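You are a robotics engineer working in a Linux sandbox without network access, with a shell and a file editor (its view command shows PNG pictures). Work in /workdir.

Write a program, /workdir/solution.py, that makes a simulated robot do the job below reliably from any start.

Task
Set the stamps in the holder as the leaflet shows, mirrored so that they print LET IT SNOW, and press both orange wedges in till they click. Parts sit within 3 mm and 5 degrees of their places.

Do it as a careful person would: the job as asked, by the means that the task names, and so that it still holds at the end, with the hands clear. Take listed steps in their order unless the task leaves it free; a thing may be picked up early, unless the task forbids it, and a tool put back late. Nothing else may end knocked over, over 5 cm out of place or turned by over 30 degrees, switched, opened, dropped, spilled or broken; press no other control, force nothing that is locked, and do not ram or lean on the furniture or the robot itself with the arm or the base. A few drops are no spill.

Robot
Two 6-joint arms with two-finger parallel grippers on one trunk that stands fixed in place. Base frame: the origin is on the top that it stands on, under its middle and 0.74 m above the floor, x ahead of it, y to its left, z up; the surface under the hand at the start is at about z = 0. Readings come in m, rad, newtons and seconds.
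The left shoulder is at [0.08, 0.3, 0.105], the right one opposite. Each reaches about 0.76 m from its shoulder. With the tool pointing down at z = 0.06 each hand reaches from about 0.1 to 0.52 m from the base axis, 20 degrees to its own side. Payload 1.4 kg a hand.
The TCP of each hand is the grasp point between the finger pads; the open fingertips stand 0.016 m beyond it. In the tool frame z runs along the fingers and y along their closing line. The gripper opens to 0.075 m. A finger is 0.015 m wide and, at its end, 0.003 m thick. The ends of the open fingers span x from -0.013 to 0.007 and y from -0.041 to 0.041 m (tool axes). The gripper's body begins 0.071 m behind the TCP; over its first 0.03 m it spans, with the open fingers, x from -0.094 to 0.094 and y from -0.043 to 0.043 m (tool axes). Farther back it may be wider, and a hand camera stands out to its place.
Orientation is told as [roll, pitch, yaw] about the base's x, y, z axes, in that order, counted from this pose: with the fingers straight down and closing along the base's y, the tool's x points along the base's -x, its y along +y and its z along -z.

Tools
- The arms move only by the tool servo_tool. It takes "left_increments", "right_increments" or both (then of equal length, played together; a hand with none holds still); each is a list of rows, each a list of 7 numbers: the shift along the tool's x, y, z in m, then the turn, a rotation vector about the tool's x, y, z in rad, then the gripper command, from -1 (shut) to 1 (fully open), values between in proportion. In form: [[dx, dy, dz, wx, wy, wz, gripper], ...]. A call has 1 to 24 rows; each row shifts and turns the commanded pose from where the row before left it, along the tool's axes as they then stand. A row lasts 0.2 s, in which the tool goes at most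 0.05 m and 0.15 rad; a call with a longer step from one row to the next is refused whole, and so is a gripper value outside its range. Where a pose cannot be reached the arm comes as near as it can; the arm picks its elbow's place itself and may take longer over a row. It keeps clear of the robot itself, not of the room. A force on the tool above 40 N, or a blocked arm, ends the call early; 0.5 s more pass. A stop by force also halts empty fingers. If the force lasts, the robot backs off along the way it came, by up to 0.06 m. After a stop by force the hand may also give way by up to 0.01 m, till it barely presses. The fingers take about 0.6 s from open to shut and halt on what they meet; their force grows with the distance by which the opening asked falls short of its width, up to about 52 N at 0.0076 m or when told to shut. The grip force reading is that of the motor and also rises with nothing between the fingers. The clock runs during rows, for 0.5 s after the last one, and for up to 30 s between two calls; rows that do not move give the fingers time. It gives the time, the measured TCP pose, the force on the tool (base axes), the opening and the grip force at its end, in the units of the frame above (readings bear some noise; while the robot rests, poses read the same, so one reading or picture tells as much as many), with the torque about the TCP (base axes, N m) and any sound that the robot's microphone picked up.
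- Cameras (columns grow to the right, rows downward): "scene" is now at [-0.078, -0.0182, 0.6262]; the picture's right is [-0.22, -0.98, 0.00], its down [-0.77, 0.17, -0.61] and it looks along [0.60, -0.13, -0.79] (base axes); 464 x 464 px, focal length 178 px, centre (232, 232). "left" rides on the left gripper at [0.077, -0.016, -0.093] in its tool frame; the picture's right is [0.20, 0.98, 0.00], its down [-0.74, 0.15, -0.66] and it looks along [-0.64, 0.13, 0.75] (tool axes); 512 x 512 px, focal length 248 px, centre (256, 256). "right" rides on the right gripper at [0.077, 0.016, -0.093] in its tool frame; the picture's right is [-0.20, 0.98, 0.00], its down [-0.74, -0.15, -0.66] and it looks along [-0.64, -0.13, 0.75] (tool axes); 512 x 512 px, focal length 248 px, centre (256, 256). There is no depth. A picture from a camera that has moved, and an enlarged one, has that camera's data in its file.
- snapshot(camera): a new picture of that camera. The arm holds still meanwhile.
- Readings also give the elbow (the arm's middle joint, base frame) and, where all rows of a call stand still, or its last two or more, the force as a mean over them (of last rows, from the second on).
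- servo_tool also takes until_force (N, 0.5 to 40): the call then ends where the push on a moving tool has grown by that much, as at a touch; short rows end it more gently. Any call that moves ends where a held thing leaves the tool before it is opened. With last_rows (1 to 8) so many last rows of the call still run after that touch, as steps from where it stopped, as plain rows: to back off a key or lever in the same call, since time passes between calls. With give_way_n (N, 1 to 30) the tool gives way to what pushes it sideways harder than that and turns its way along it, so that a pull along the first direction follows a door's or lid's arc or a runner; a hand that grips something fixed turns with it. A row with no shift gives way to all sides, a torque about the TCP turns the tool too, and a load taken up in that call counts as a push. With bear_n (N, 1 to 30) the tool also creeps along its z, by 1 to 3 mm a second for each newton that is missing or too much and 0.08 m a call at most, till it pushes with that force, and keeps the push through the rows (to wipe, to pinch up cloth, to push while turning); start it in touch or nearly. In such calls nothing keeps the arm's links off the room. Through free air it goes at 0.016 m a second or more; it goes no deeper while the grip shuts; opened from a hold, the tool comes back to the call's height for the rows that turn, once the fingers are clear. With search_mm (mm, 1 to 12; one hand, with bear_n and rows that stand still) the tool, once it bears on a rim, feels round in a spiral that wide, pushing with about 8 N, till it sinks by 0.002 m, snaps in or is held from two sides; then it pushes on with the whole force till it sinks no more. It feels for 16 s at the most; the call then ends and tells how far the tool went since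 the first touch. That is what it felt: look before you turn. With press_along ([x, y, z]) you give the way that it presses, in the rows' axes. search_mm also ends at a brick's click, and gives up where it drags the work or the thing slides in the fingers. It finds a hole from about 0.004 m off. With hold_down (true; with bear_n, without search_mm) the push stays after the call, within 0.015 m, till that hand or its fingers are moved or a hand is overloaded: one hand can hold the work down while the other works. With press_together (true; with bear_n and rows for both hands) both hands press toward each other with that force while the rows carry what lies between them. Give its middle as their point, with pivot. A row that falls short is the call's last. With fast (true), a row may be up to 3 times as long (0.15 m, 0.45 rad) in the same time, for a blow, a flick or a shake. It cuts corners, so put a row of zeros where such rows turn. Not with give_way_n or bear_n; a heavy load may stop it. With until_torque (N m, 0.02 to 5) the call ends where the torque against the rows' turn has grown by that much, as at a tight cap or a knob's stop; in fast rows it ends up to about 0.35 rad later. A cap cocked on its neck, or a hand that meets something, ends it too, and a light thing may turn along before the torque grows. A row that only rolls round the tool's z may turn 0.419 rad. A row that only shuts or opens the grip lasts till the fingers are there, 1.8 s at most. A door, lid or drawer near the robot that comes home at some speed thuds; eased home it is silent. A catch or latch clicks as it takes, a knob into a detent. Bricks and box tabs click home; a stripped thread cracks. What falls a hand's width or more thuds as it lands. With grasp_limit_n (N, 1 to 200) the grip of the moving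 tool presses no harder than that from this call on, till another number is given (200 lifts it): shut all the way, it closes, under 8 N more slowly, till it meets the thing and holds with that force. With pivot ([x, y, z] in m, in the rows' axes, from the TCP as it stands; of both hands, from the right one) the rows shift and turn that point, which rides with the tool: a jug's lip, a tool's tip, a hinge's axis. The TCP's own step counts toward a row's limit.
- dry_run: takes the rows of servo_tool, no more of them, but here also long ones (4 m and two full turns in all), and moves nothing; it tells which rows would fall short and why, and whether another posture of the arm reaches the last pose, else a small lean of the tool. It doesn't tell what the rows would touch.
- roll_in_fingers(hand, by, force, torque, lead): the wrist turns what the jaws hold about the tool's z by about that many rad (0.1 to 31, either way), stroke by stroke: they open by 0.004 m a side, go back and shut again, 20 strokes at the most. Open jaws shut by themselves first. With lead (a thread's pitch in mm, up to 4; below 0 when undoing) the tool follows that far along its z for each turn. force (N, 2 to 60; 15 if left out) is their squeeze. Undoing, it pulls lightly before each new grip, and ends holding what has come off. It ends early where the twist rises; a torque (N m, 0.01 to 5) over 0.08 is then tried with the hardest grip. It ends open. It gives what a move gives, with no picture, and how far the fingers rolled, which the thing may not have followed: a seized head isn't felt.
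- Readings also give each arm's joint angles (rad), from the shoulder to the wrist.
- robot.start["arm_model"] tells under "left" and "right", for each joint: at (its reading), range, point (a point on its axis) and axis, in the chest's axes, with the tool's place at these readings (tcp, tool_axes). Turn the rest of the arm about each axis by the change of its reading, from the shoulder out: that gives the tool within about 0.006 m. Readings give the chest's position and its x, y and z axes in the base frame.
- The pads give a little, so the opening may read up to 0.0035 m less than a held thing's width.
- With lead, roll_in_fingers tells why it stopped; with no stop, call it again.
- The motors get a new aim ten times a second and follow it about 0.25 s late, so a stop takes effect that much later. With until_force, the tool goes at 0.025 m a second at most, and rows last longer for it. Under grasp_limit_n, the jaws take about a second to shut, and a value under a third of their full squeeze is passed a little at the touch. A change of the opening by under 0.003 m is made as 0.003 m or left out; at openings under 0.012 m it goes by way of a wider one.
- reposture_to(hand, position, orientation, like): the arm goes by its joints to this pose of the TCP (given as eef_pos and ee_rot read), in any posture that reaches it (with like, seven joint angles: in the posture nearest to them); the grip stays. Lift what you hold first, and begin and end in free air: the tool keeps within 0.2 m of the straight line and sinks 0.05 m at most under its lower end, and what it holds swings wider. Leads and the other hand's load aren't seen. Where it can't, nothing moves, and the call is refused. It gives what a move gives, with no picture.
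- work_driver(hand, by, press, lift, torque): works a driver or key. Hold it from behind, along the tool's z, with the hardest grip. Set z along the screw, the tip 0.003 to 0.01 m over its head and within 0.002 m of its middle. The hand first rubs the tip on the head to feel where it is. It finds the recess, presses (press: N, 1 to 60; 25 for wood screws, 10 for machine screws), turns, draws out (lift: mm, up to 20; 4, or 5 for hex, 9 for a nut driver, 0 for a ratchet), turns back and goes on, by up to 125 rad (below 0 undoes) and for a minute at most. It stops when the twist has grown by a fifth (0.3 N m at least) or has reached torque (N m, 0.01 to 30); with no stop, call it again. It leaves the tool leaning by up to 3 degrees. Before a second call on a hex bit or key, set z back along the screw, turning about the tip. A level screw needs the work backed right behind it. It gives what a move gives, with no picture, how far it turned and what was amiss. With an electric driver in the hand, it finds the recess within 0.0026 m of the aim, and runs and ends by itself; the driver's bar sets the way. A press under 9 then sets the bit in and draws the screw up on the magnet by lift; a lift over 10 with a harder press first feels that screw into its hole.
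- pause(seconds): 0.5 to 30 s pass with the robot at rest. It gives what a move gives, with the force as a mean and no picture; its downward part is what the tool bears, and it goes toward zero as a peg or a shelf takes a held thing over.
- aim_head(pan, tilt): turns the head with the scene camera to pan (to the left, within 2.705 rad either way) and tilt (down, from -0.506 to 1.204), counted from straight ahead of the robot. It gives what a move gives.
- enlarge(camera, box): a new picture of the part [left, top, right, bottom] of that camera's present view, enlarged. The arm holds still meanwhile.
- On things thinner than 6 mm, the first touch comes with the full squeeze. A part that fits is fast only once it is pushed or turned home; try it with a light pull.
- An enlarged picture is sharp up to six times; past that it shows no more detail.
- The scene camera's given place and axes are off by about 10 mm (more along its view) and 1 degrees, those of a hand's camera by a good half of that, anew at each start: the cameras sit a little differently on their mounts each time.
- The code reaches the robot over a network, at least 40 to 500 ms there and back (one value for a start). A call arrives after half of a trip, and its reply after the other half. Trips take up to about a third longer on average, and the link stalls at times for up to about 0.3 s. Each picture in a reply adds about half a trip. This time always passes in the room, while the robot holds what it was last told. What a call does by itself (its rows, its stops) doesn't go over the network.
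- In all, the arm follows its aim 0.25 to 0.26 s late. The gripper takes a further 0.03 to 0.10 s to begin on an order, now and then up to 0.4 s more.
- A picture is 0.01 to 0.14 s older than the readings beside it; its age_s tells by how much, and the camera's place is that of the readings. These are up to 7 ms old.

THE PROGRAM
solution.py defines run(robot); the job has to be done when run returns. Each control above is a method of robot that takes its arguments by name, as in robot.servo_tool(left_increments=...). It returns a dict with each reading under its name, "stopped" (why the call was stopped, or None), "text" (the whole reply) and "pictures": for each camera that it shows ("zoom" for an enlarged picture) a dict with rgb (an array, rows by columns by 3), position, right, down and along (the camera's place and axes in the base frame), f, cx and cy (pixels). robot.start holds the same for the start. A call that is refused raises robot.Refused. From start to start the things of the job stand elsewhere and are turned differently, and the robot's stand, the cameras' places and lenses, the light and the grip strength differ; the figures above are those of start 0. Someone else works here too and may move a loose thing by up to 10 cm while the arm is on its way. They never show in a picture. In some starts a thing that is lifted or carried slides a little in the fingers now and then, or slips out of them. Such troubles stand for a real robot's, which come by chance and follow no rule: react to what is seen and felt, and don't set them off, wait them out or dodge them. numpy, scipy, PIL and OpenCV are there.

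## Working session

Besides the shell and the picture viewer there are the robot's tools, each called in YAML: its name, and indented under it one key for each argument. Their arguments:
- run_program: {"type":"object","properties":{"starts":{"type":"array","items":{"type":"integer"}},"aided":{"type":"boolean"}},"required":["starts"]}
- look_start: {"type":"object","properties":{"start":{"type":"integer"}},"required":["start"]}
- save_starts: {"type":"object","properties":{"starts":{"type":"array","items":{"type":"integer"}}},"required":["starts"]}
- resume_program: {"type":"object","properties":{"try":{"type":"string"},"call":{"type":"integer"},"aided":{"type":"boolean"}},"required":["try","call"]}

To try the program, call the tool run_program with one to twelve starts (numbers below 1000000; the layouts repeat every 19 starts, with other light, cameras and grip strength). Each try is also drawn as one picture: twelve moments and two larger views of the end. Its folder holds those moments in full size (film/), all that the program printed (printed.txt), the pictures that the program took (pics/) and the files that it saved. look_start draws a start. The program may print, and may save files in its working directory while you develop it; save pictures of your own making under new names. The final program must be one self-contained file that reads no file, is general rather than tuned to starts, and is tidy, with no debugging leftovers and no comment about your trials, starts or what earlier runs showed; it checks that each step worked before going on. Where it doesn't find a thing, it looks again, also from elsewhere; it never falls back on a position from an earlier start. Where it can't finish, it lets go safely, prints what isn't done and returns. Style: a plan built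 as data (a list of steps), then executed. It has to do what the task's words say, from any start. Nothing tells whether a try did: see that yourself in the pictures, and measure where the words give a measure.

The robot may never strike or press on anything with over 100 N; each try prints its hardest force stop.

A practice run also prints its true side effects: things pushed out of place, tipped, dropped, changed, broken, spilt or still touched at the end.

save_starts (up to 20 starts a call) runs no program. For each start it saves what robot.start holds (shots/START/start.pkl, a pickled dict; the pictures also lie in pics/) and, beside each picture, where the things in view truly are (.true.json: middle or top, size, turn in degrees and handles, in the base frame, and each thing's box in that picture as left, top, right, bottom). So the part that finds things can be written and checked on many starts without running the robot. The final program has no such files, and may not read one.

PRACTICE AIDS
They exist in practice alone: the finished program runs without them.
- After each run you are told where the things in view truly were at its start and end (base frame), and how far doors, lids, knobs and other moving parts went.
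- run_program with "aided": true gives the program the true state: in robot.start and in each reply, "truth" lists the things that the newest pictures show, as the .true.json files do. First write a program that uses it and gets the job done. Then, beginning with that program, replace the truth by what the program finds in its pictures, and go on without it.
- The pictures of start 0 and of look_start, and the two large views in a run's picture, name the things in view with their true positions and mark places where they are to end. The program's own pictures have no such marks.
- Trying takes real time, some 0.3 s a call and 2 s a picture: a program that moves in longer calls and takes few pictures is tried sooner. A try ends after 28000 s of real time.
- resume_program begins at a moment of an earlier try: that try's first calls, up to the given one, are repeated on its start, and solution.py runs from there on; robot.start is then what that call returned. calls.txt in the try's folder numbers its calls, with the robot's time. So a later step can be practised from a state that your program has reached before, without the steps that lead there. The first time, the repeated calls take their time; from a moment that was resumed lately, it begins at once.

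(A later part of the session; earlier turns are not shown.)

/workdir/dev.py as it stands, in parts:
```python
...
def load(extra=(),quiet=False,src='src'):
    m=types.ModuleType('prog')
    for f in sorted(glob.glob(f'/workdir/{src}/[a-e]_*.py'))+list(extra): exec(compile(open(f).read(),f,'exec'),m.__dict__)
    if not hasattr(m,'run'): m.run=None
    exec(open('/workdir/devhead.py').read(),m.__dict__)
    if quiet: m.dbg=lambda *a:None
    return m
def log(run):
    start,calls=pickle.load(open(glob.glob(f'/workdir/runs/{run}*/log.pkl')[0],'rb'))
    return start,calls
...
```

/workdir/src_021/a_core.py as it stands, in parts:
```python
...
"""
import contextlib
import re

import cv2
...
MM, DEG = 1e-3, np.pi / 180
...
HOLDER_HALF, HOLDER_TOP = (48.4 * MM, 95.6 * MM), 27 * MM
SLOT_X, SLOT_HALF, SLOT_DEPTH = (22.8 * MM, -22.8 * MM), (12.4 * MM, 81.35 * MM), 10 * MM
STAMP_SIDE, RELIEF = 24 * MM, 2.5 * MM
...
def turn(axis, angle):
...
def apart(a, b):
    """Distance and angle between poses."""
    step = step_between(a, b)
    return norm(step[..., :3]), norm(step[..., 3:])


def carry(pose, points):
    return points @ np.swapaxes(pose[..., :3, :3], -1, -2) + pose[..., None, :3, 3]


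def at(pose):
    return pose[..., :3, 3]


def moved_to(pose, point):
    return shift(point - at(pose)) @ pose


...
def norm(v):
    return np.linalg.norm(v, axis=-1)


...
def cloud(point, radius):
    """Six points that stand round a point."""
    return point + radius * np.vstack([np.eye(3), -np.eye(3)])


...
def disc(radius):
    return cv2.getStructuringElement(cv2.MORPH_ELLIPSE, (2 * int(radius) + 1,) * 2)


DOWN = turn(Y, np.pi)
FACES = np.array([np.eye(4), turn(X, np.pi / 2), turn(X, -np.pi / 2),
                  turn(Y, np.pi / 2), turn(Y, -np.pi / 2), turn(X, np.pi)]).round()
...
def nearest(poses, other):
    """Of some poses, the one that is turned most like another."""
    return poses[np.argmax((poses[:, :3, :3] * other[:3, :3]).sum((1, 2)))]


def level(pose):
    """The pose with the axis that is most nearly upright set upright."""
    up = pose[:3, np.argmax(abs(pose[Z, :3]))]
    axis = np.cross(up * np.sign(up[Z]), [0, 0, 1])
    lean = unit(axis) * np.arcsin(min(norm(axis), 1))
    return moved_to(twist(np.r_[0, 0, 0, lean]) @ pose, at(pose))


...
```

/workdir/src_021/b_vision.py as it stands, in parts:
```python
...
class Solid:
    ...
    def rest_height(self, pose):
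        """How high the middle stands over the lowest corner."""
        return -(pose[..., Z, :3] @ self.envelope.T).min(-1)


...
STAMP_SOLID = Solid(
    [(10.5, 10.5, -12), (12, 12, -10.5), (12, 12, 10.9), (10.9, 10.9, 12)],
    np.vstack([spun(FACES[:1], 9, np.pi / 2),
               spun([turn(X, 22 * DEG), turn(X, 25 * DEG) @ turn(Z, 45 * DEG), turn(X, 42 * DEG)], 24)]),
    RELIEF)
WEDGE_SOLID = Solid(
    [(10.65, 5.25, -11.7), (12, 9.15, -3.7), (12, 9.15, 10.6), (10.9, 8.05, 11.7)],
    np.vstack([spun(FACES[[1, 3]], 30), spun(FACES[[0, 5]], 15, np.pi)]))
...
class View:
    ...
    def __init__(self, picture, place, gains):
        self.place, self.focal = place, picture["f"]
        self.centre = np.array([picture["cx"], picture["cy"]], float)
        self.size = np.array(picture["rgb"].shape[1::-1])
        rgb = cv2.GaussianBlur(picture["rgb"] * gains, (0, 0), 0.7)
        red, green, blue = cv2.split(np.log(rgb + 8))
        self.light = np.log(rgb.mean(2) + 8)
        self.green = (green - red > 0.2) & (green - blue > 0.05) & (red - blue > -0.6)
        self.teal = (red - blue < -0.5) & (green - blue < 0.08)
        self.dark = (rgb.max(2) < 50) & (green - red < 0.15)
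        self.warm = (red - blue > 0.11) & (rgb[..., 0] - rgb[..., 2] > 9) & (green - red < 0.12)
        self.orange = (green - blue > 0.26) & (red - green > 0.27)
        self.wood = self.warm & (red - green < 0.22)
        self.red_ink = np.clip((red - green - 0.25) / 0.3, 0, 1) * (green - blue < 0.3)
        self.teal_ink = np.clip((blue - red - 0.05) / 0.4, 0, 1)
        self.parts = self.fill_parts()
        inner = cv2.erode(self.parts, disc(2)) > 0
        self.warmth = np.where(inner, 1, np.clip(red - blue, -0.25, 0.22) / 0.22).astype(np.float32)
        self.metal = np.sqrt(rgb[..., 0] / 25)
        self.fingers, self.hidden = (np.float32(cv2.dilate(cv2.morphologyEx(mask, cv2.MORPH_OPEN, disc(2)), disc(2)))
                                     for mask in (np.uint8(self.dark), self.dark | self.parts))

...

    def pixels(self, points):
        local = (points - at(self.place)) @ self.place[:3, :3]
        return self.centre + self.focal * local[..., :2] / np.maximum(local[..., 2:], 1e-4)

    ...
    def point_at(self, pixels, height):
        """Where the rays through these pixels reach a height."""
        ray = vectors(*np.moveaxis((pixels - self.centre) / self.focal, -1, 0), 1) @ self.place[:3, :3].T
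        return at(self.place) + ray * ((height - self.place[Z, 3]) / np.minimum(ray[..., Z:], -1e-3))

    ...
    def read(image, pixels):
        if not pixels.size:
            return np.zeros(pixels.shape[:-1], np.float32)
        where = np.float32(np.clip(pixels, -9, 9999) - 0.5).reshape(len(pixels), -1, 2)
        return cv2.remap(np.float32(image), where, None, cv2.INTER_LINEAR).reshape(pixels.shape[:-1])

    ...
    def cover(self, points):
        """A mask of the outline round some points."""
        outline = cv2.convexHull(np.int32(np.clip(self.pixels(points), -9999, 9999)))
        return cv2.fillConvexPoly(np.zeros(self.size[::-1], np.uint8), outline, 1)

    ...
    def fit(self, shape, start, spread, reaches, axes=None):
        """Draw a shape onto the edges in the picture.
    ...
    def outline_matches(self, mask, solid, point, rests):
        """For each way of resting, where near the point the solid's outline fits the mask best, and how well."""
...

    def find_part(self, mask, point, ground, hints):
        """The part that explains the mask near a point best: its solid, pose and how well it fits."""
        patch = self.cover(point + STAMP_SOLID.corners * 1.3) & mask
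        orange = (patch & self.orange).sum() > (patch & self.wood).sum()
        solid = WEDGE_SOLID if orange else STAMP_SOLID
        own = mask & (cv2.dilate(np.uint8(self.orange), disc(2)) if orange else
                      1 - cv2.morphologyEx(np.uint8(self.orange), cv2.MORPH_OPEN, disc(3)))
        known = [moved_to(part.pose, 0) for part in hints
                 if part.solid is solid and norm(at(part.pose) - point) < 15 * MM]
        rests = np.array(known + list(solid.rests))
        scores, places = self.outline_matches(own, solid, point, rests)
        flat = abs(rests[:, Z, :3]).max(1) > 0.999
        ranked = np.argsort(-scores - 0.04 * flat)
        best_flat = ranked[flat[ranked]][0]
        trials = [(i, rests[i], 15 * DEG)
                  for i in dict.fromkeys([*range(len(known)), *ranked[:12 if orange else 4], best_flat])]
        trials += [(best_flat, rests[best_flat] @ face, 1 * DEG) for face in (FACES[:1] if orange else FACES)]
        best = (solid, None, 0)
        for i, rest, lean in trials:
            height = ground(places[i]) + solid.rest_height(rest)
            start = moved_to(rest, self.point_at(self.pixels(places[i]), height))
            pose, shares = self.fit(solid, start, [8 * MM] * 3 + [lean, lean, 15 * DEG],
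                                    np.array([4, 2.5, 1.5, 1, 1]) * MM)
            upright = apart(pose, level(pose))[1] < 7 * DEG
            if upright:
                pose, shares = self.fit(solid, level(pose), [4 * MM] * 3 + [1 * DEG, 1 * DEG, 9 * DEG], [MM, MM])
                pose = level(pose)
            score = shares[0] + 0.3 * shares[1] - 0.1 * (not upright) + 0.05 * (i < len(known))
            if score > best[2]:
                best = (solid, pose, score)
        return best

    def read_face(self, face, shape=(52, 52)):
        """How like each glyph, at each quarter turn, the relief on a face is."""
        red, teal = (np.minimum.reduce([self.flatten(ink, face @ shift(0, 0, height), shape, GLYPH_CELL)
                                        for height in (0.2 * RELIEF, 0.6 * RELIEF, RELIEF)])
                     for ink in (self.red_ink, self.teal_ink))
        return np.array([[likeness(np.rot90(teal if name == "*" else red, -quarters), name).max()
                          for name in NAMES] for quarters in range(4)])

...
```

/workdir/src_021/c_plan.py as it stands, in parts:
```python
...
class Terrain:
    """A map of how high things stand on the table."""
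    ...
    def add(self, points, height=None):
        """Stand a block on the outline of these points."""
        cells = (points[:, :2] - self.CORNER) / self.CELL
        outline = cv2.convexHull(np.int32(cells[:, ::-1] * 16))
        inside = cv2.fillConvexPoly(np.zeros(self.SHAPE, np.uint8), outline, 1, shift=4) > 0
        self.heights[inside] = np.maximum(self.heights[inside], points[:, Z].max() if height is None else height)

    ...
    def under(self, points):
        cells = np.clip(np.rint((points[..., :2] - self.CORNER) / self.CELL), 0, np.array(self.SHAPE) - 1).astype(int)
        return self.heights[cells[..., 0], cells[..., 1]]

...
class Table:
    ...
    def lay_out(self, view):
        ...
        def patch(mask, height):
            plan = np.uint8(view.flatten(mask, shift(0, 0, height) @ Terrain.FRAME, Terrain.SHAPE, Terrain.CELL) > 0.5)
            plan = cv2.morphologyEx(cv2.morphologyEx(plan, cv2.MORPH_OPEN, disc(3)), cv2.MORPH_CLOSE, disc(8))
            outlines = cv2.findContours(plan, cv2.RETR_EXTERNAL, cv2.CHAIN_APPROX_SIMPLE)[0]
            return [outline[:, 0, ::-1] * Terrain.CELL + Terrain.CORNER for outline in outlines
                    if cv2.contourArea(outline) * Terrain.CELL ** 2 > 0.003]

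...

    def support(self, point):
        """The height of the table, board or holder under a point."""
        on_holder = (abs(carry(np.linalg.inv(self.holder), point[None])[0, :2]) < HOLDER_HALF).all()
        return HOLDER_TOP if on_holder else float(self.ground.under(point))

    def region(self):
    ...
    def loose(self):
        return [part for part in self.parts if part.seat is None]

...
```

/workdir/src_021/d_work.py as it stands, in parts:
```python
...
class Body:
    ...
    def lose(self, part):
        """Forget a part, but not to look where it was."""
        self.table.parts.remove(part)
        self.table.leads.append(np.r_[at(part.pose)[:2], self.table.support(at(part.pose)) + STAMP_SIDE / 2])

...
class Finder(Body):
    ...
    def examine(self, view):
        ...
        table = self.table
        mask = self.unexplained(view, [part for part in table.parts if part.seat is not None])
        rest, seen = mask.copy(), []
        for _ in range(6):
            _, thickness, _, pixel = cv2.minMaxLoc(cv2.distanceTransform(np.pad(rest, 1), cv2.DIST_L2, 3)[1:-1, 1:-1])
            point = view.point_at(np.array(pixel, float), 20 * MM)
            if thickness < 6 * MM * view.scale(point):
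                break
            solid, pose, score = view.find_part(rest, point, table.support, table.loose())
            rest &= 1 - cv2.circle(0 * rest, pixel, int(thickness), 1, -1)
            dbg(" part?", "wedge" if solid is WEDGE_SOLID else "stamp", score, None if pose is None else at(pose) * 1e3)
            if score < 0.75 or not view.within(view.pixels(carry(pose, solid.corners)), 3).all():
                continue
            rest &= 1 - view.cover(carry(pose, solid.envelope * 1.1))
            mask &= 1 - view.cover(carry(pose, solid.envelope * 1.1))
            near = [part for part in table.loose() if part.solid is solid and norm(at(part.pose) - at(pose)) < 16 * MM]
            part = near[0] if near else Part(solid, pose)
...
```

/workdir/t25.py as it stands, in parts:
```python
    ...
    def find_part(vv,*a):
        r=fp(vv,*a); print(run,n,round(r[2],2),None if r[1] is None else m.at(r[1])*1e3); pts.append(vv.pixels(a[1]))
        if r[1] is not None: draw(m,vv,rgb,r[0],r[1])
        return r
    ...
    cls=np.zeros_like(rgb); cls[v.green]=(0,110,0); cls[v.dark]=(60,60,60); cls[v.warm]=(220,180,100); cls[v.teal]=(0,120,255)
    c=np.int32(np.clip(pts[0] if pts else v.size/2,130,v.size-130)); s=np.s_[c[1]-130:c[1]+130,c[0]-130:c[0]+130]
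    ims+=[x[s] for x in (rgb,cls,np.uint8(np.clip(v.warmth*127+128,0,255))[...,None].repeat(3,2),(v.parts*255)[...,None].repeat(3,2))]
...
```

View /workdir/pics/fit.png

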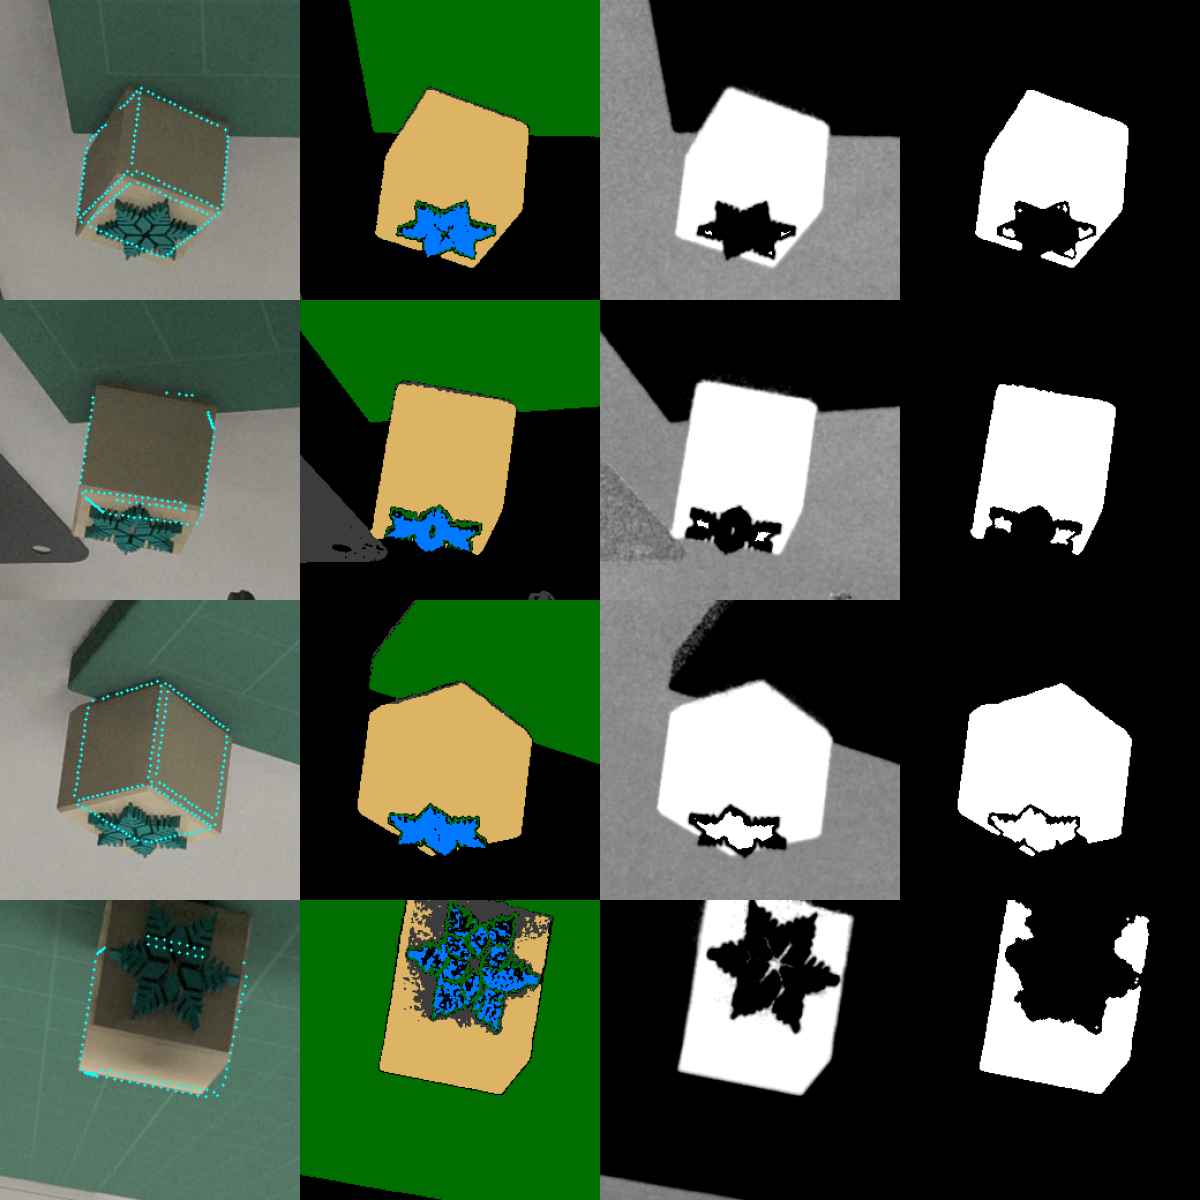

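```bash
cd /workdir; cat > t26.py <<'EOF'
from dev import *
# statistics of dark pixels over all recorded views: chroma after a wider blur
H=np.zeros((60,60))
for fn in sorted(glob.glob('data/*.pkl')):
    vals=[]
    for d in pickle.load(open(fn,'rb'))[::2]:
        p,_,g=d['raw']; rgb=cv2.GaussianBlur(cv2.imdecode(p['rgb'],1)*g,(0,0),1.5)
        dark=cv2.erode(np.uint8(rgb.max(2)<50),np.ones((7,7),np.uint8))>0
        v=rgb[dark]; l=np.log(v+8); ok=(l[:,1]-l[:,0])<0.12
        vals.append(np.c_[v.max(1),l[:,0]-l[:,2],v[:,0]-v[:,2]][ok])
    v=np.vstack(vals); print(fn,len(v),'max',np.percentile(v[:,0],[1,50,99]),'log r-b',np.percentile(v[:,1],[0.1,1,50,90,99,99.9]),'hist',np.histogram(v[:,1],np.arange(0,0.42,0.03))[0])
d=[d for d in pickle.load(open('data/021_start111.pkl','rb')) if d['call']==490][0]
p,_,g=d['raw']; rgb=cv2.GaussianBlur(cv2.imdecode(p['rgb'],1)*g,(0,0),1.5)
cv2.imwrite('pics/a.png',np.clip(rgb*2,0,255)[...,::-1])
EOF
python3 t26.py
```

```text
data/019_start100.pkl 122641 max [23.18 34.65 47.3 ] log r-b [-0.13 -0.1  -0.05  0.01  0.27  0.29] hist [12553  1891  1064   295   160   209   214   497   840   968     5     5     4]
data/019_start101.pkl 130234 max [17.38 32.72 49.44] log r-b [-0.08 -0.06 -0.01  0.27  1.45  1.5 ] hist [22037  9546  3192  1393   599   572   744  1057  3454  3350  2010   130    55]
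data/019_start102.pkl 16992 max [27.12 35.62 48.68] log r-b [-0.12 -0.09 -0.02  0.13  0.28  0.3 ] hist [1995  106  103   50   74   97  145  336  485  574    1    0    0]
data/019_start105.pkl 125362 max [18.31 36.51 47.72] log r-b [-0.1  -0.08 -0.01  0.16  1.36  1.51] hist [25834  4761   632   849  1374   828   376   311   337   776   201    45    33]
data/021_start106.pkl 334635 max [16.76 35.07 48.18] log r-b [-0.1  -0.09 -0.01  0.03  1.41  1.56] hist [95232 25035  1609   206   194   202   147   140    81    41    16    19    18]
data/021_start109.pkl 216214 max [15.56 34.76 48.55] log r-b [-0.21 -0.08 -0.01  0.32  1.38  1.47] hist [39008  7439  1650  3993  1006  1041  2223  3293  4247  8899  8860  1504   152]
data/021_start110.pkl 249546 max [15.63 33.79 48.72] log r-b [-0.08 -0.06 -0.    0.25  1.43  1.61] hist [71507 16173  4715  1588   803   694   882  1179  2323  3515  2863  1919   761]
data/021_start111.pkl 152457 max [19.18 30.98 47.69] log r-b [-0.12 -0.1  -0.01  0.24  1.26  1.4 ] hist [34133  5774  1107   994   707  1007  1683  3481  5726  3139  1406   170    42]
data/021_start118.pkl 146989 max [25.99 41.09 49.15] log r-b [-0.1  -0.09 -0.03 -0.    0.91  1.38] hist [10854   901   110    74    67    26    18    12    23    13    16    17    12]
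data/021_start121.pkl 95154 max [23.94 40.86 48.73] log r-b [-0.09 -0.08 -0.02  0.01  0.05  0.26] hist [15353  2116   328    29    52    30    27    20    22    17    11    12     6][ WARN:0@4.015] global loadsave.cpp:1063 imwrite_ Unsupported depth image for selected encoder is fallbacked to CV_8U.
```

View /workdir/pics/a.png

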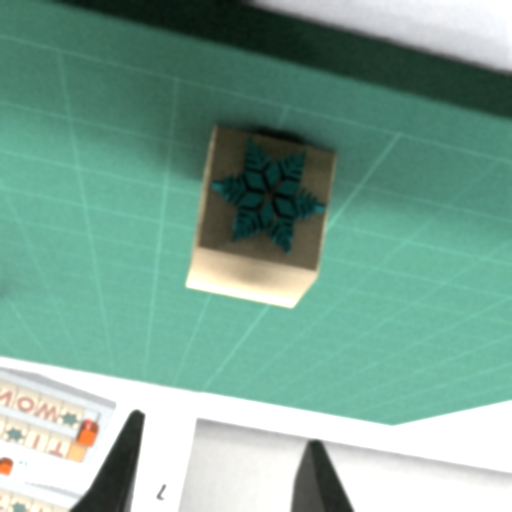

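```bash
cd /workdir; python3 - <<'EOF'
p='src/b_vision.py'; s=open(p).read()
old=s[s.index("        rgb = cv2.GaussianBlur(picture[\"rgb\"] * gains, (0, 0), 0.7)"):s.index("    def pixels(self, points):")]
new='''        sharp, soft = (cv2.GaussianBlur(picture["rgb"] * gains, (0, 0), blur) for blur in (0.7, 1.5))
        rgb = np.where(soft.max(2, keepdims=True) < 45, soft, sharp)
        red, green, blue = cv2.split(np.log(rgb + 8))
        self.light = np.log(sharp.mean(2) + 8)
        self.green = (green - red > 0.2) & (green - blue > 0.05) & (red - blue > -0.6)
        self.teal = (red - blue < -0.5) & (green - blue < 0.08)
        self.warm = (red - blue > 0.08 + 4 / (rgb[..., 0] + 8)) & (green - red < 0.12)
        self.dark = (rgb.max(2) < 50) & (green - red < 0.15) & ~self.warm
        self.orange = (green - blue > 0.26) & (red - green > 0.27)
        self.wood = self.warm & (red - green < 0.22)
        self.red_ink = np.clip((red - green - 0.25) / 0.3, 0, 1) * (green - blue < 0.3)
        self.teal_ink = np.clip((blue - red - 0.05) / 0.4, 0, 1)
        self.parts = self.fill_parts()
        inner = cv2.erode(self.parts, disc(2)) > 0
        self.warmth = np.where(inner, 1, np.clip(red - blue, -0.25, 0.22) / 0.22).astype(np.float32)
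        self.metal = np.sqrt(sharp[..., 0] / 25)
        self.fingers, self.hidden = (np.float32(cv2.dilate(cv2.morphologyEx(mask, cv2.MORPH_OPEN, disc(2)), disc(2)))
                                     for mask in (np.uint8(self.dark & ~inner), self.dark | self.parts))

    def fill_parts(self):
        """Wood, red and orange, together with the labels and snowflakes that they enclose."""
        warm = cv2.morphologyEx(np.uint8(self.warm), cv2.MORPH_CLOSE, disc(2))
        flakes = cv2.dilate(cv2.morphologyEx(np.uint8(self.teal), cv2.MORPH_CLOSE, disc(3)), disc(2))
        spans = 0 * warm
        for outline in outlines(warm | flakes & cv2.morphologyEx(warm, cv2.MORPH_CLOSE, disc(2 + self.focal / 80))):
            cv2.fillConvexPoly(spans, cv2.convexHull(outline), 1)
        solid = warm | flakes & spans
        filled = cv2.drawContours(0 * warm, outlines(solid), -1, 1, cv2.FILLED)
        return cv2.morphologyEx(filled & (solid | ~self.green), cv2.MORPH_OPEN, disc(1))

'''
s=s.replace(old,new)
s=s.replace('''        best = (solid, None, 0)
        for i, rest, lean in trials:
            height = ground(places[i]) + solid.rest_height(rest)
            start = moved_to(rest, self.point_at(self.pixels(places[i]), height))
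''','''        best = (solid, None, 0)
        for (i, rest, lean), ground in itertools.product(trials, grounds):
            start = moved_to(rest, self.point_at(self.pixels(places[i]), ground + solid.rest_height(rest)))
''').replace("def find_part(self, mask, point, ground, hints):","def find_part(self, mask, point, grounds, hints):")
open(p,'w').write(s)
p='src/a_core.py'; s=open(p).read()
s=s.replace("import contextlib\n","import contextlib\nimport itertools\n")
s=s.replace('''DOWN = turn(Y, np.pi)''','''def outlines(mask):
    return cv2.findContours(mask, cv2.RETR_EXTERNAL, cv2.CHAIN_APPROX_SIMPLE)[0]


DOWN = turn(Y, np.pi)''')
open(p,'w').write(s)
p='src/c_plan.py'; s=open(p).read()
s=s.replace('''            outlines = cv2.findContours(plan, cv2.RETR_EXTERNAL, cv2.CHAIN_APPROX_SIMPLE)[0]
            return [outline[:, 0, ::-1] * Terrain.CELL + Terrain.CORNER for outline in outlines
''','''            return [outline[:, 0, ::-1] * Terrain.CELL + Terrain.CORNER for outline in outlines(plan)
''')
s=s.replace('''    def support(self, point):
        """The height of the table, board or holder under a point."""
        on_holder = (abs(carry(np.linalg.inv(self.holder), point[None])[0, :2]) < HOLDER_HALF).all()
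        return HOLDER_TOP if on_holder else float(self.ground.under(point))
''','''    def supports(self, point):
        """The heights of what a part near a point may rest on: table, board, holder or the stamps in it."""
        points = cloud(point, 20 * MM)
        on_holder = (abs(carry(np.linalg.inv(self.holder), points)[:, :2]) < HOLDER_HALF).all(1)
        heights = list(np.unique(self.ground.under(points[~on_holder])))
        return heights + [HOLDER_TOP + height for height in (-SLOT_DEPTH, 0, STAMP_SIDE - SLOT_DEPTH) if on_holder.any()]
''')
open(p,'w').write(s)
p='src/d_work.py'; s=open(p).read()
s=s.replace("view.find_part(rest, point, table.support, table.loose())","view.find_part(rest, point, table.supports(point), table.loose())")
s=s.replace('''        self.table.leads.append(np.r_[at(part.pose)[:2], self.table.support(at(part.pose)) + STAMP_SIDE / 2])''','''        self.table.leads.append(np.r_[at(part.pose)[:2], np.mean(self.table.supports(at(part.pose))) + STAMP_SIDE / 2])''')
open(p,'w').write(s)
EOF
grep -n "support" src/*.py; python3 t25.py 106:46 106:48 106:50 111:490
```

```text
src/c_plan.py:81:    def supports(self, point):
src/d_work.py:37:        self.table.leads.append(np.r_[at(part.pose)[:2], np.mean(self.table.supports(at(part.pose))) + STAMP_SIDE / 2])
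src/d_work.py:360:            solid, pose, score = view.find_part(rest, point, table.supports(point), table.loose())
106 46 1.07 [ 144.49 -308.17   30.86]
[('*', np.float64(0.92))]
106 48 0.99 [ 144.64 -309.27   31.83]
[('*', np.float64(0.85))]
106 50 1.05 [ 144.97 -309.64   30.94]
[('*', np.float64(0.92))]
111 490 0.6 [209.45  59.45  21.87]
[]
```

View /workdir/pics/fit.png

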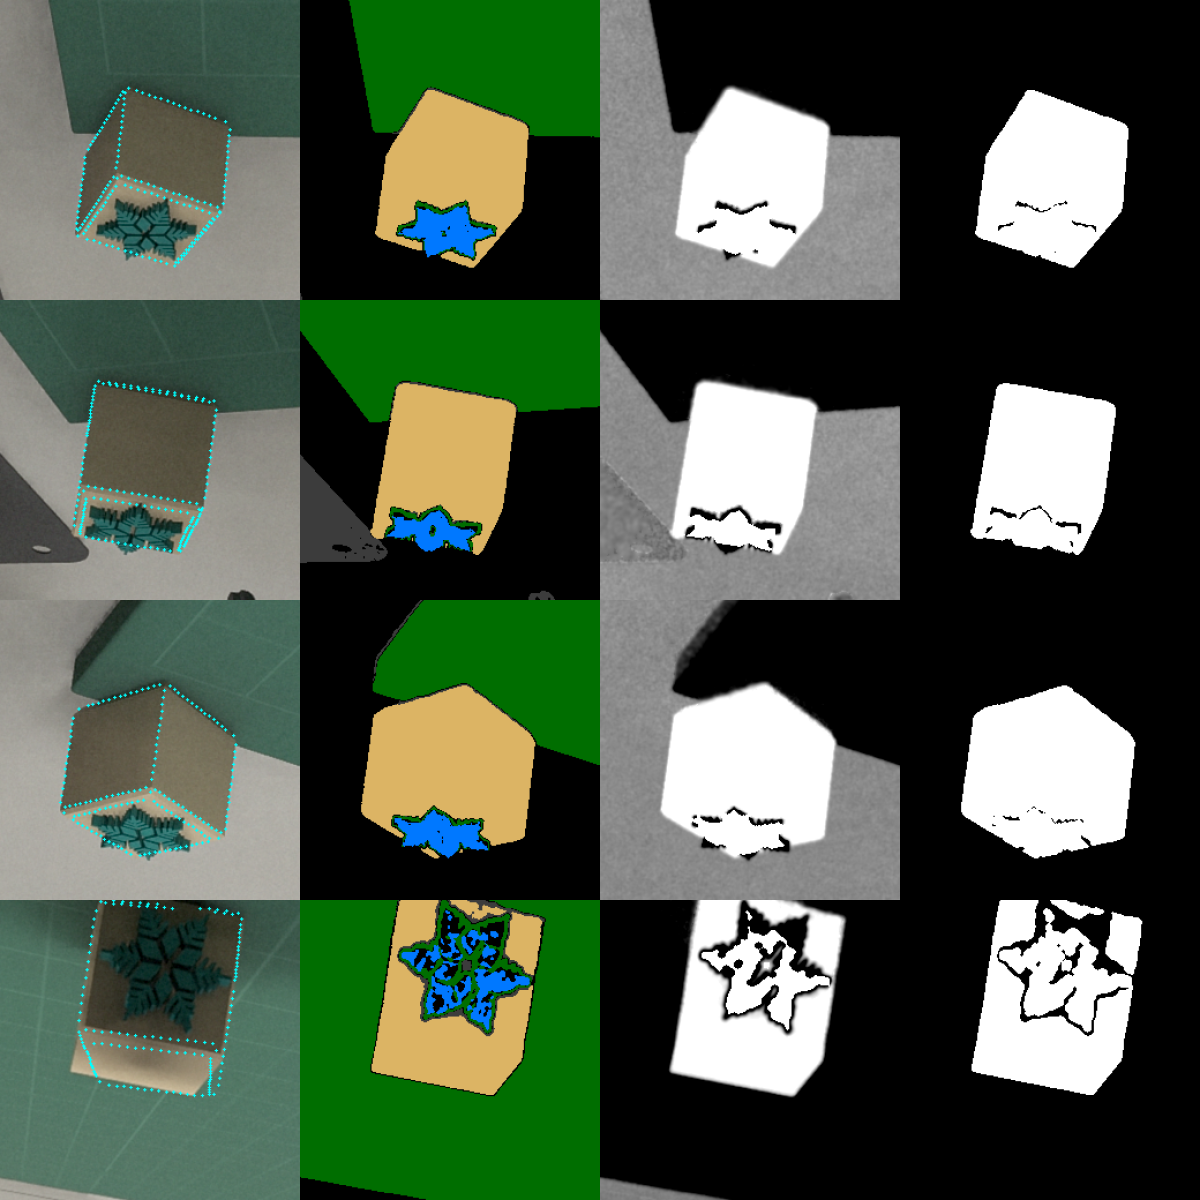

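```bash
cd /workdir; python3 - <<'EOF'
p='src/b_vision.py'; s=open(p).read()
old=s[s.index("        flakes = cv2.dilate(cv2.morphologyEx(np.uint8(self.teal)"):s.index("        filled = cv2.drawContours(0 * warm, outlines(solid)")]
new='''        between = cv2.morphologyEx(warm, cv2.MORPH_CLOSE, disc(2 + self.focal / 80))
        spans = 0 * warm
        for outline in outlines(warm | between & self.teal):
            cv2.fillConvexPoly(spans, cv2.convexHull(outline), 1)
        gaps = cv2.connectedComponents(spans & ~warm, connectivity=4)[1]
        flakes = np.bincount(gaps.ravel(), self.teal.ravel()) > 0.12 * np.bincount(gaps.ravel())
        solid = warm | spans & flakes[gaps]
'''
s=s.replace(old,new)
s=s.replace('''            pose, shares = self.fit(solid, start, [8 * MM] * 3 + [lean, lean, 15 * DEG],
                                    np.array([4, 2.5, 1.5, 1, 1]) * MM)''','''            pose, shares = self.fit(solid, start, [14 * MM] * 3 + [lean, lean, 15 * DEG],
                                    np.array([4, 3, 2, 1.5, 1, 1]) * MM)''')
open(p,'w').write(s)
EOF
python3 t25.py 106:46 106:48 111:490 111:165 111:171 111:481 109:263 109:272; python3 t23.py src reg_new.pkl; python3 t24.py reg_new.pkl | cut -c1-200
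```

```text
106 46 1.08 [ 144.51 -307.9    31.1 ]
[('*', np.float64(0.92))]
106 48 0.7 [ 142.07 -315.37   28.15]
[]
111 490 1.19 [206.22  56.98  22.73]
111 490 0.28 [666.11 -67.09  12.69]
[('*', np.float64(0.91))]
111 165 1.05 [ 165.74 -169.58   21.56]
[('*', np.float64(0.88))]
111 171 1.03 [ 166.76 -169.32   20.62]
[('*', np.float64(0.91))]
111 481 1.22 [209.72  63.47  25.65]
[('*', np.float64(0.91))]
109 263 1.16 [77.61 52.56 17.71]
[('*', np.float64(0.89))]
109 272 1.16 [72.8  50.56 13.07]
[('*', np.float64(0.91))]
385 146.909996509552 404
019_start100 235 s 0.35 [380. 586.  10.] - 0 449
019_start101 266 s 0.5 [ 635. -280.   13.] - 0 167
019_start101 472 s 0.29 [ 561. -238.   18.] - 0 118
019_start101 472 s 0.32 [ 587. -239.   16.] - 0 139
019_start101 496 s 0.4 [ 609. -268.   16.] - 0 145
019_start105 272 s 0.17 [626. -16.  14.] - 0 201
021_start106 48 s 0.7 [ 142. -315.   28.] snowflake peg stamp 0 7
021_start106 572 s 0.66 [ 142. -316.   27.] snowflake peg stamp 0 7
021_start106 626 s 0.69 [ 140. -315.   27.] snowflake peg stamp 0 7
021_start106 678 s 0.59 [ 142. -316.   27.] snowflake peg stamp 0 7
021_start109 418 s 0.31 [535. -97.  17.] - 0 119
021_start110 229 s 0.4 [557.   8.  16.] - 90 105
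021_start110 229 s 0.44 [423. 560.  12.] - 0 356
021_start110 525 s 0.33 [674. -88.  17.] - 90 187
021_start111 269 s 0.43 [ 395. -317.   19.] - 0 44
021_start111 490 s 0.28 [666. -67.  13.] - 90 187
16 low; 303 matched; xy err pct [ 9.14 16.08 19.12] z [ 2.38  5.61 10.09] score [0.98 1.07 1.13]
snow 77 [ 5.84 14.78 17.19] [0.97 1.07 1.12]
letter 184 [ 9.81 16.07 19.21] [0.98 1.07 1.13]
wedge 42 [11.56 16.3  19.38] [1.   1.12 1.17]
[(np.float64(20.0), np.float64(1.3), np.float64(1.04), '021_start110', 206, 'letter w stamp', 0), (np.float64(19.7), np.float64(1.7), np.float64(1.16), '021_start110', 208, 'locking wedge', 90), (np.f
named 385 unnamed 19
```

View /workdir/pics/fit.png

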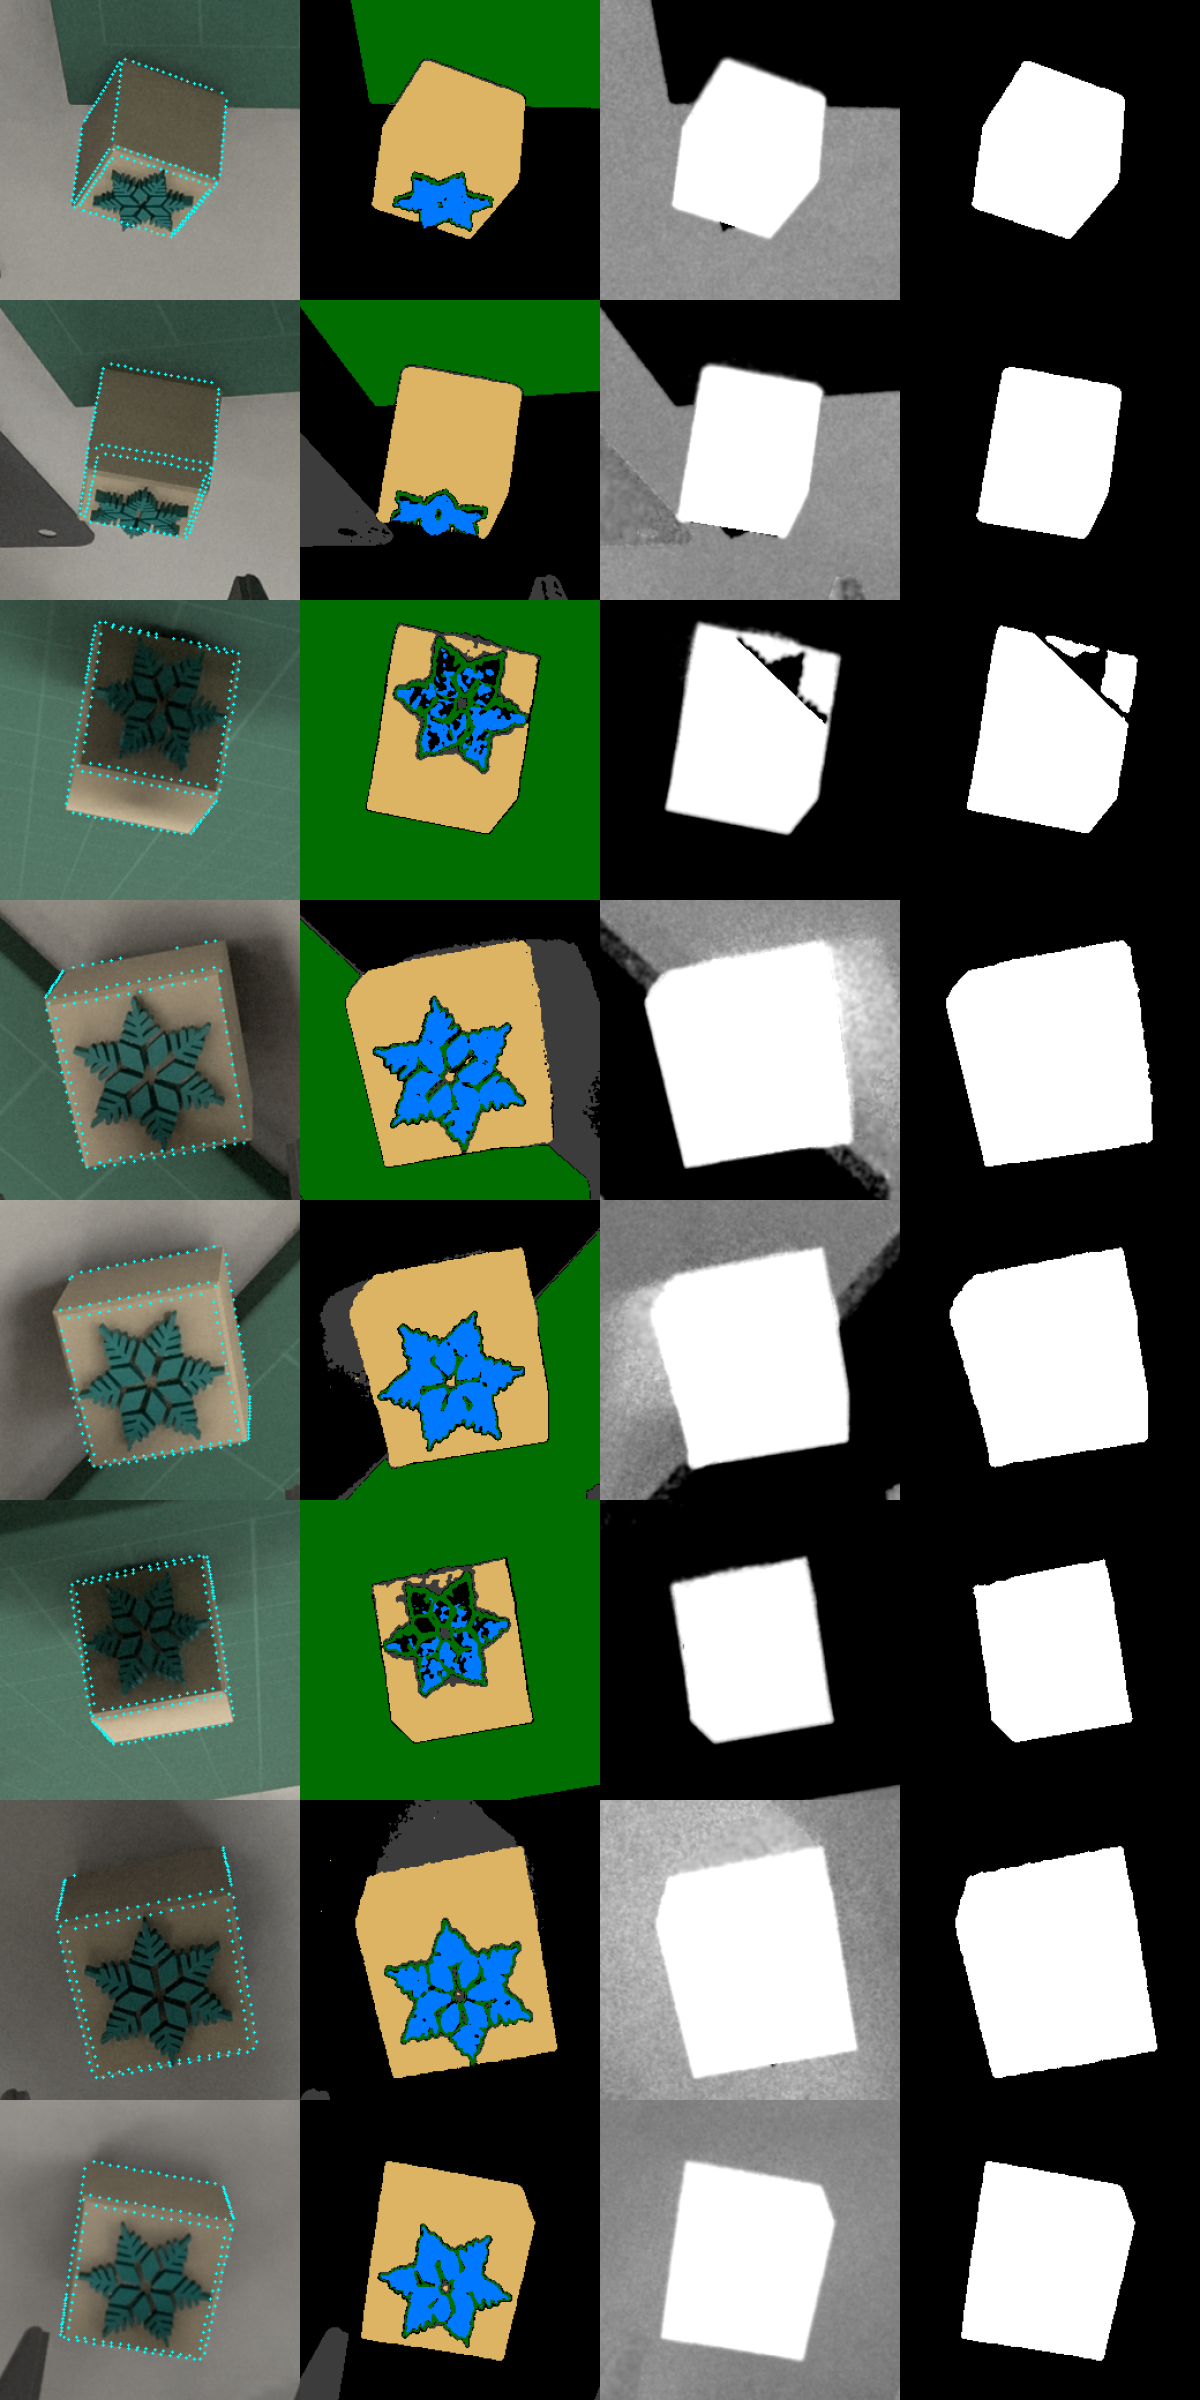

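```bash
cd /workdir; python3 - <<'EOF'
p='src/b_vision.py'; s=open(p).read()
old=s[s.index("    def find_part(self, mask, point, grounds, hints):"):s.index("    def read_face(")]
new='''    def find_part(self, mask, point, grounds, hints):
        """The part that explains the mask near a point best: its solid, pose and how well it fits."""
        patch = self.cover(point + STAMP_SOLID.corners * 1.3) & mask
        orange = (patch & self.orange).sum() > (patch & self.wood).sum()
        solid = WEDGE_SOLID if orange else STAMP_SOLID
        own = mask & (cv2.dilate(np.uint8(self.orange), disc(2)) if orange else
                      1 - cv2.morphologyEx(np.uint8(self.orange), cv2.MORPH_OPEN, disc(3)))
        known = [moved_to(part.pose, 0) for part in hints
                 if part.solid is solid and norm(at(part.pose) - point) < 15 * MM]
        best = (0, None)
        for ground in [*grounds, max(grounds) + 10 * MM, min(grounds) - 8 * MM]:
            middle = self.point_at(self.pixels(point), ground + STAMP_SIDE / 2)
            best = max(best, *self.part_poses(own, solid, middle, ground, known), key=lambda option: option[0])
            if best[0] > 1:
                break
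        return solid, best[1], best[0]

    def part_poses(self, mask, solid, point, ground, known):
        """Fit a solid in the ways of resting that are known or suit the mask; yields scores and poses."""
        rests = np.array(known + list(solid.rests))
        scores, places = self.outline_matches(mask, solid, point, rests)
        flat = abs(rests[:, Z, :3]).max(1) > 0.999
        ranked = np.argsort(-scores - 0.04 * flat)
        best_flat = ranked[flat[ranked]][0]
        likely, faces = (12, FACES[:1]) if solid is WEDGE_SOLID else (4, FACES)
        trials = [(i, rests[i], 15 * DEG) for i in dict.fromkeys([*range(len(known)), *ranked[:likely], best_flat])]
        for i, rest, lean in trials + [(best_flat, rests[best_flat] @ face, 1 * DEG) for face in faces]:
            start = moved_to(rest, self.point_at(self.pixels(places[i]), ground + solid.rest_height(rest)))
            pose, shares = self.fit(solid, start, [8 * MM] * 3 + [lean, lean, 15 * DEG],
                                    np.array([4, 2.5, 1.5, 1, 1]) * MM)
            upright = apart(pose, level(pose))[1] < 7 * DEG
            if upright:
                pose, shares = self.fit(solid, level(pose), [4 * MM] * 3 + [1 * DEG, 1 * DEG, 9 * DEG], [MM, MM])
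                pose = level(pose)
            yield shares[0] + 0.3 * shares[1] - 0.1 * (not upright) + 0.05 * (i < len(known)), pose

'''
s=s.replace(old,new)
open(p,'w').write(s)
p='src/a_core.py'; s=open(p).read()
s=s.replace("import itertools\n","")
open(p,'w').write(s)
EOF
python3 t23.py src reg_new.pkl; python3 t24.py reg_new.pkl | cut -c1-200
cat > t27.py <<'EOF'
from dev import *
m=load(quiet=True)
A,B=(pickle.load(open(f,'rb')) for f in sys.argv[1:3]); n=0;D=[]
for a,b in zip(A,B):
    used=set()
    for name,p,s in a['seen']:
        c=[(m.norm(m.at(p)-m.at(q)),i) for i,(_,q,_) in enumerate(b['seen'])]
        if not c or min(c)[0]>0.015: print(a['run'],a['call'],'lost',name,m.at(p)*1e3); continue
        i=min(c)[1]; used.add(i); n2,q,s2=b['seen'][i]
        d,ang=m.apart(p,m.nearest(q@m.CUBE_TURNS,p)); D.append((d*1e3,ang/m.DEG))
        if n2!=name or d>0.003 or ang>0.08: print(a['run'],a['call'],name,n2,round(s,2),round(s2,2),round(d*1e3,1),round(ang/m.DEG,1),m.at(p)*1e3,m.at(q)*1e3)
    for i,(name,q,s) in enumerate(b['seen']):
        if i not in used: print(a['run'],a['call'],'new',name,round(s,2),m.at(q)*1e3)
print(np.percentile(D,[50,90,99],axis=0))
EOF
python3 t27.py reg_old.pkl reg_new.pkl
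```

```text
385 182.99502897262573 409
019_start100 235 s 0.58 [372. 670.   4.] - 0 534
019_start101 266 s 0.59 [ 614. -270.   11.] - 0 149
019_start101 472 s 0.61 [ 629. -250.   10.] - 0 171
019_start101 496 s 0.65 [ 691. -298.    5.] - 0 220
021_start109 418 s 0.36 [492. -82.  25.] - 0 80
021_start110 525 s 0.6 [ 728. -100.   10.] - 90 242
6 low; 307 matched; xy err pct [ 9.15 16.09 19.12] z [ 2.39  5.8  10.31] score [0.98 1.07 1.13]
snow 81 [ 5.48 14.67 17.11] [0.97 1.06 1.11]
letter 184 [10.08 16.22 19.2 ] [0.98 1.07 1.13]
wedge 42 [11.56 16.3  19.38] [1.   1.12 1.17]
[(np.float64(19.9), np.float64(1.3), np.float64(1.04), '021_start110', 206, 'letter w stamp', 0), (np.float64(19.7), np.float64(1.7), np.float64(1.16), '021_start110', 208, 'locking wedge', 90), (np.f
named 389 unnamed 20
019_start100 93 T T 0.98 0.98 3.7 1.1 [ 385.05 -454.73   19.68] [ 388.46 -453.86   18.52]
021_start106 46 new * 0.92 [ 144.49 -308.05   30.98]
021_start106 48 new * 0.85 [ 144.58 -309.35   31.64]
021_start106 50 new * 0.92 [ 145.73 -311.66   29.29]
021_start106 570 new * 0.92 [ 144.81 -307.79   31.08]
021_start106 572 new * 0.85 [ 144.71 -309.02   31.32]
021_start106 574 new * 0.92 [ 146.14 -311.95   29.17]
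021_start106 622 new * 0.92 [ 144.19 -307.92   31.16]
021_start106 624 new * 0.87 [ 145.24 -309.46   31.37]
021_start106 626 new * 0.86 [ 142.46 -309.57   30.69]
021_start106 676 new * 0.92 [ 144.6  -308.22   30.63]
021_start106 678 new * 0.85 [ 144.24 -309.68   30.91]
021_start106 680 new * 0.92 [ 146.32 -311.14   28.86]
021_start109 263 new * 0.89 [77.6  52.55 17.74]
021_start109 272 new * 0.91 [72.8  50.56 13.07]
021_start110 206 W W 0.93 0.92 4.6 2.0 [ 383.98 -127.12   19.22] [ 380.76 -128.48   22.28]
021_start111 165 new * 0.88 [ 164.67 -169.62   22.71]
021_start111 171 new * 0.91 [ 166.87 -169.38   20.42]
021_start111 269 new None 0.01 [ 335.14 -240.2    28.82]
021_start111 269 new None 0.14 [ 312.3  -394.72   30.23]
021_start111 481 new * 0.91 [209.77  63.47  25.64]
021_start111 490 new * 0.91 [206.22  56.98  22.72]
021_start118 275 wedge wedge 0.0 0.0 9.9 6.1 [ 371.98 -110.42   20.57] [ 363.44 -114.79   22.89]
[[0.08 0.03]
 [0.5  0.16]
 [2.67 1.43]]
```

```bash
cd /workdir; sed -i 's/s=np.s_\[c\[1\]-130:c\[1\]+130,c\[0\]-130:c\[0\]+130\]/s=np.s_[:,:] if FULL else np.s_[c[1]-130:c[1]+130,c[0]-130:c[0]+130]/; s/^ims=\[\]/import os; FULL=os.environ.get("FULL"); ims=[]/; s/sheet(ims,4,.pics\/fit.png.,300)/sheet(ims,4,"pics\/fit.png",450 if FULL else 300)/' t25.py; FULL=1 python3 t25.py 111:269 118:275 110:206
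```

```text
111 269 1.26 [207.07 -88.9   19.2 ]
111 269 0.76 [ 335.14 -240.2    28.82]
111 269 0.86 [ 312.3  -394.72   30.23]
[('wedge', np.float64(0.0)), (None, np.float64(0.01)), (None, np.float64(0.14))]
118 275 1.27 [ 279.35 -172.75   19.8 ]
118 275 0.98 [ 363.44 -114.79   22.89]
[('wedge', np.float64(0.0)), ('wedge', np.float64(0.0))]
110 206 1.16 [ 394.68 -186.46   22.97]
110 206 1.04 [ 380.76 -128.48   22.28]
110 206 0.53 [ 441.76 -233.86   19.37]
[(None, np.float64(0.03)), ('W', np.float64(0.92))]
```

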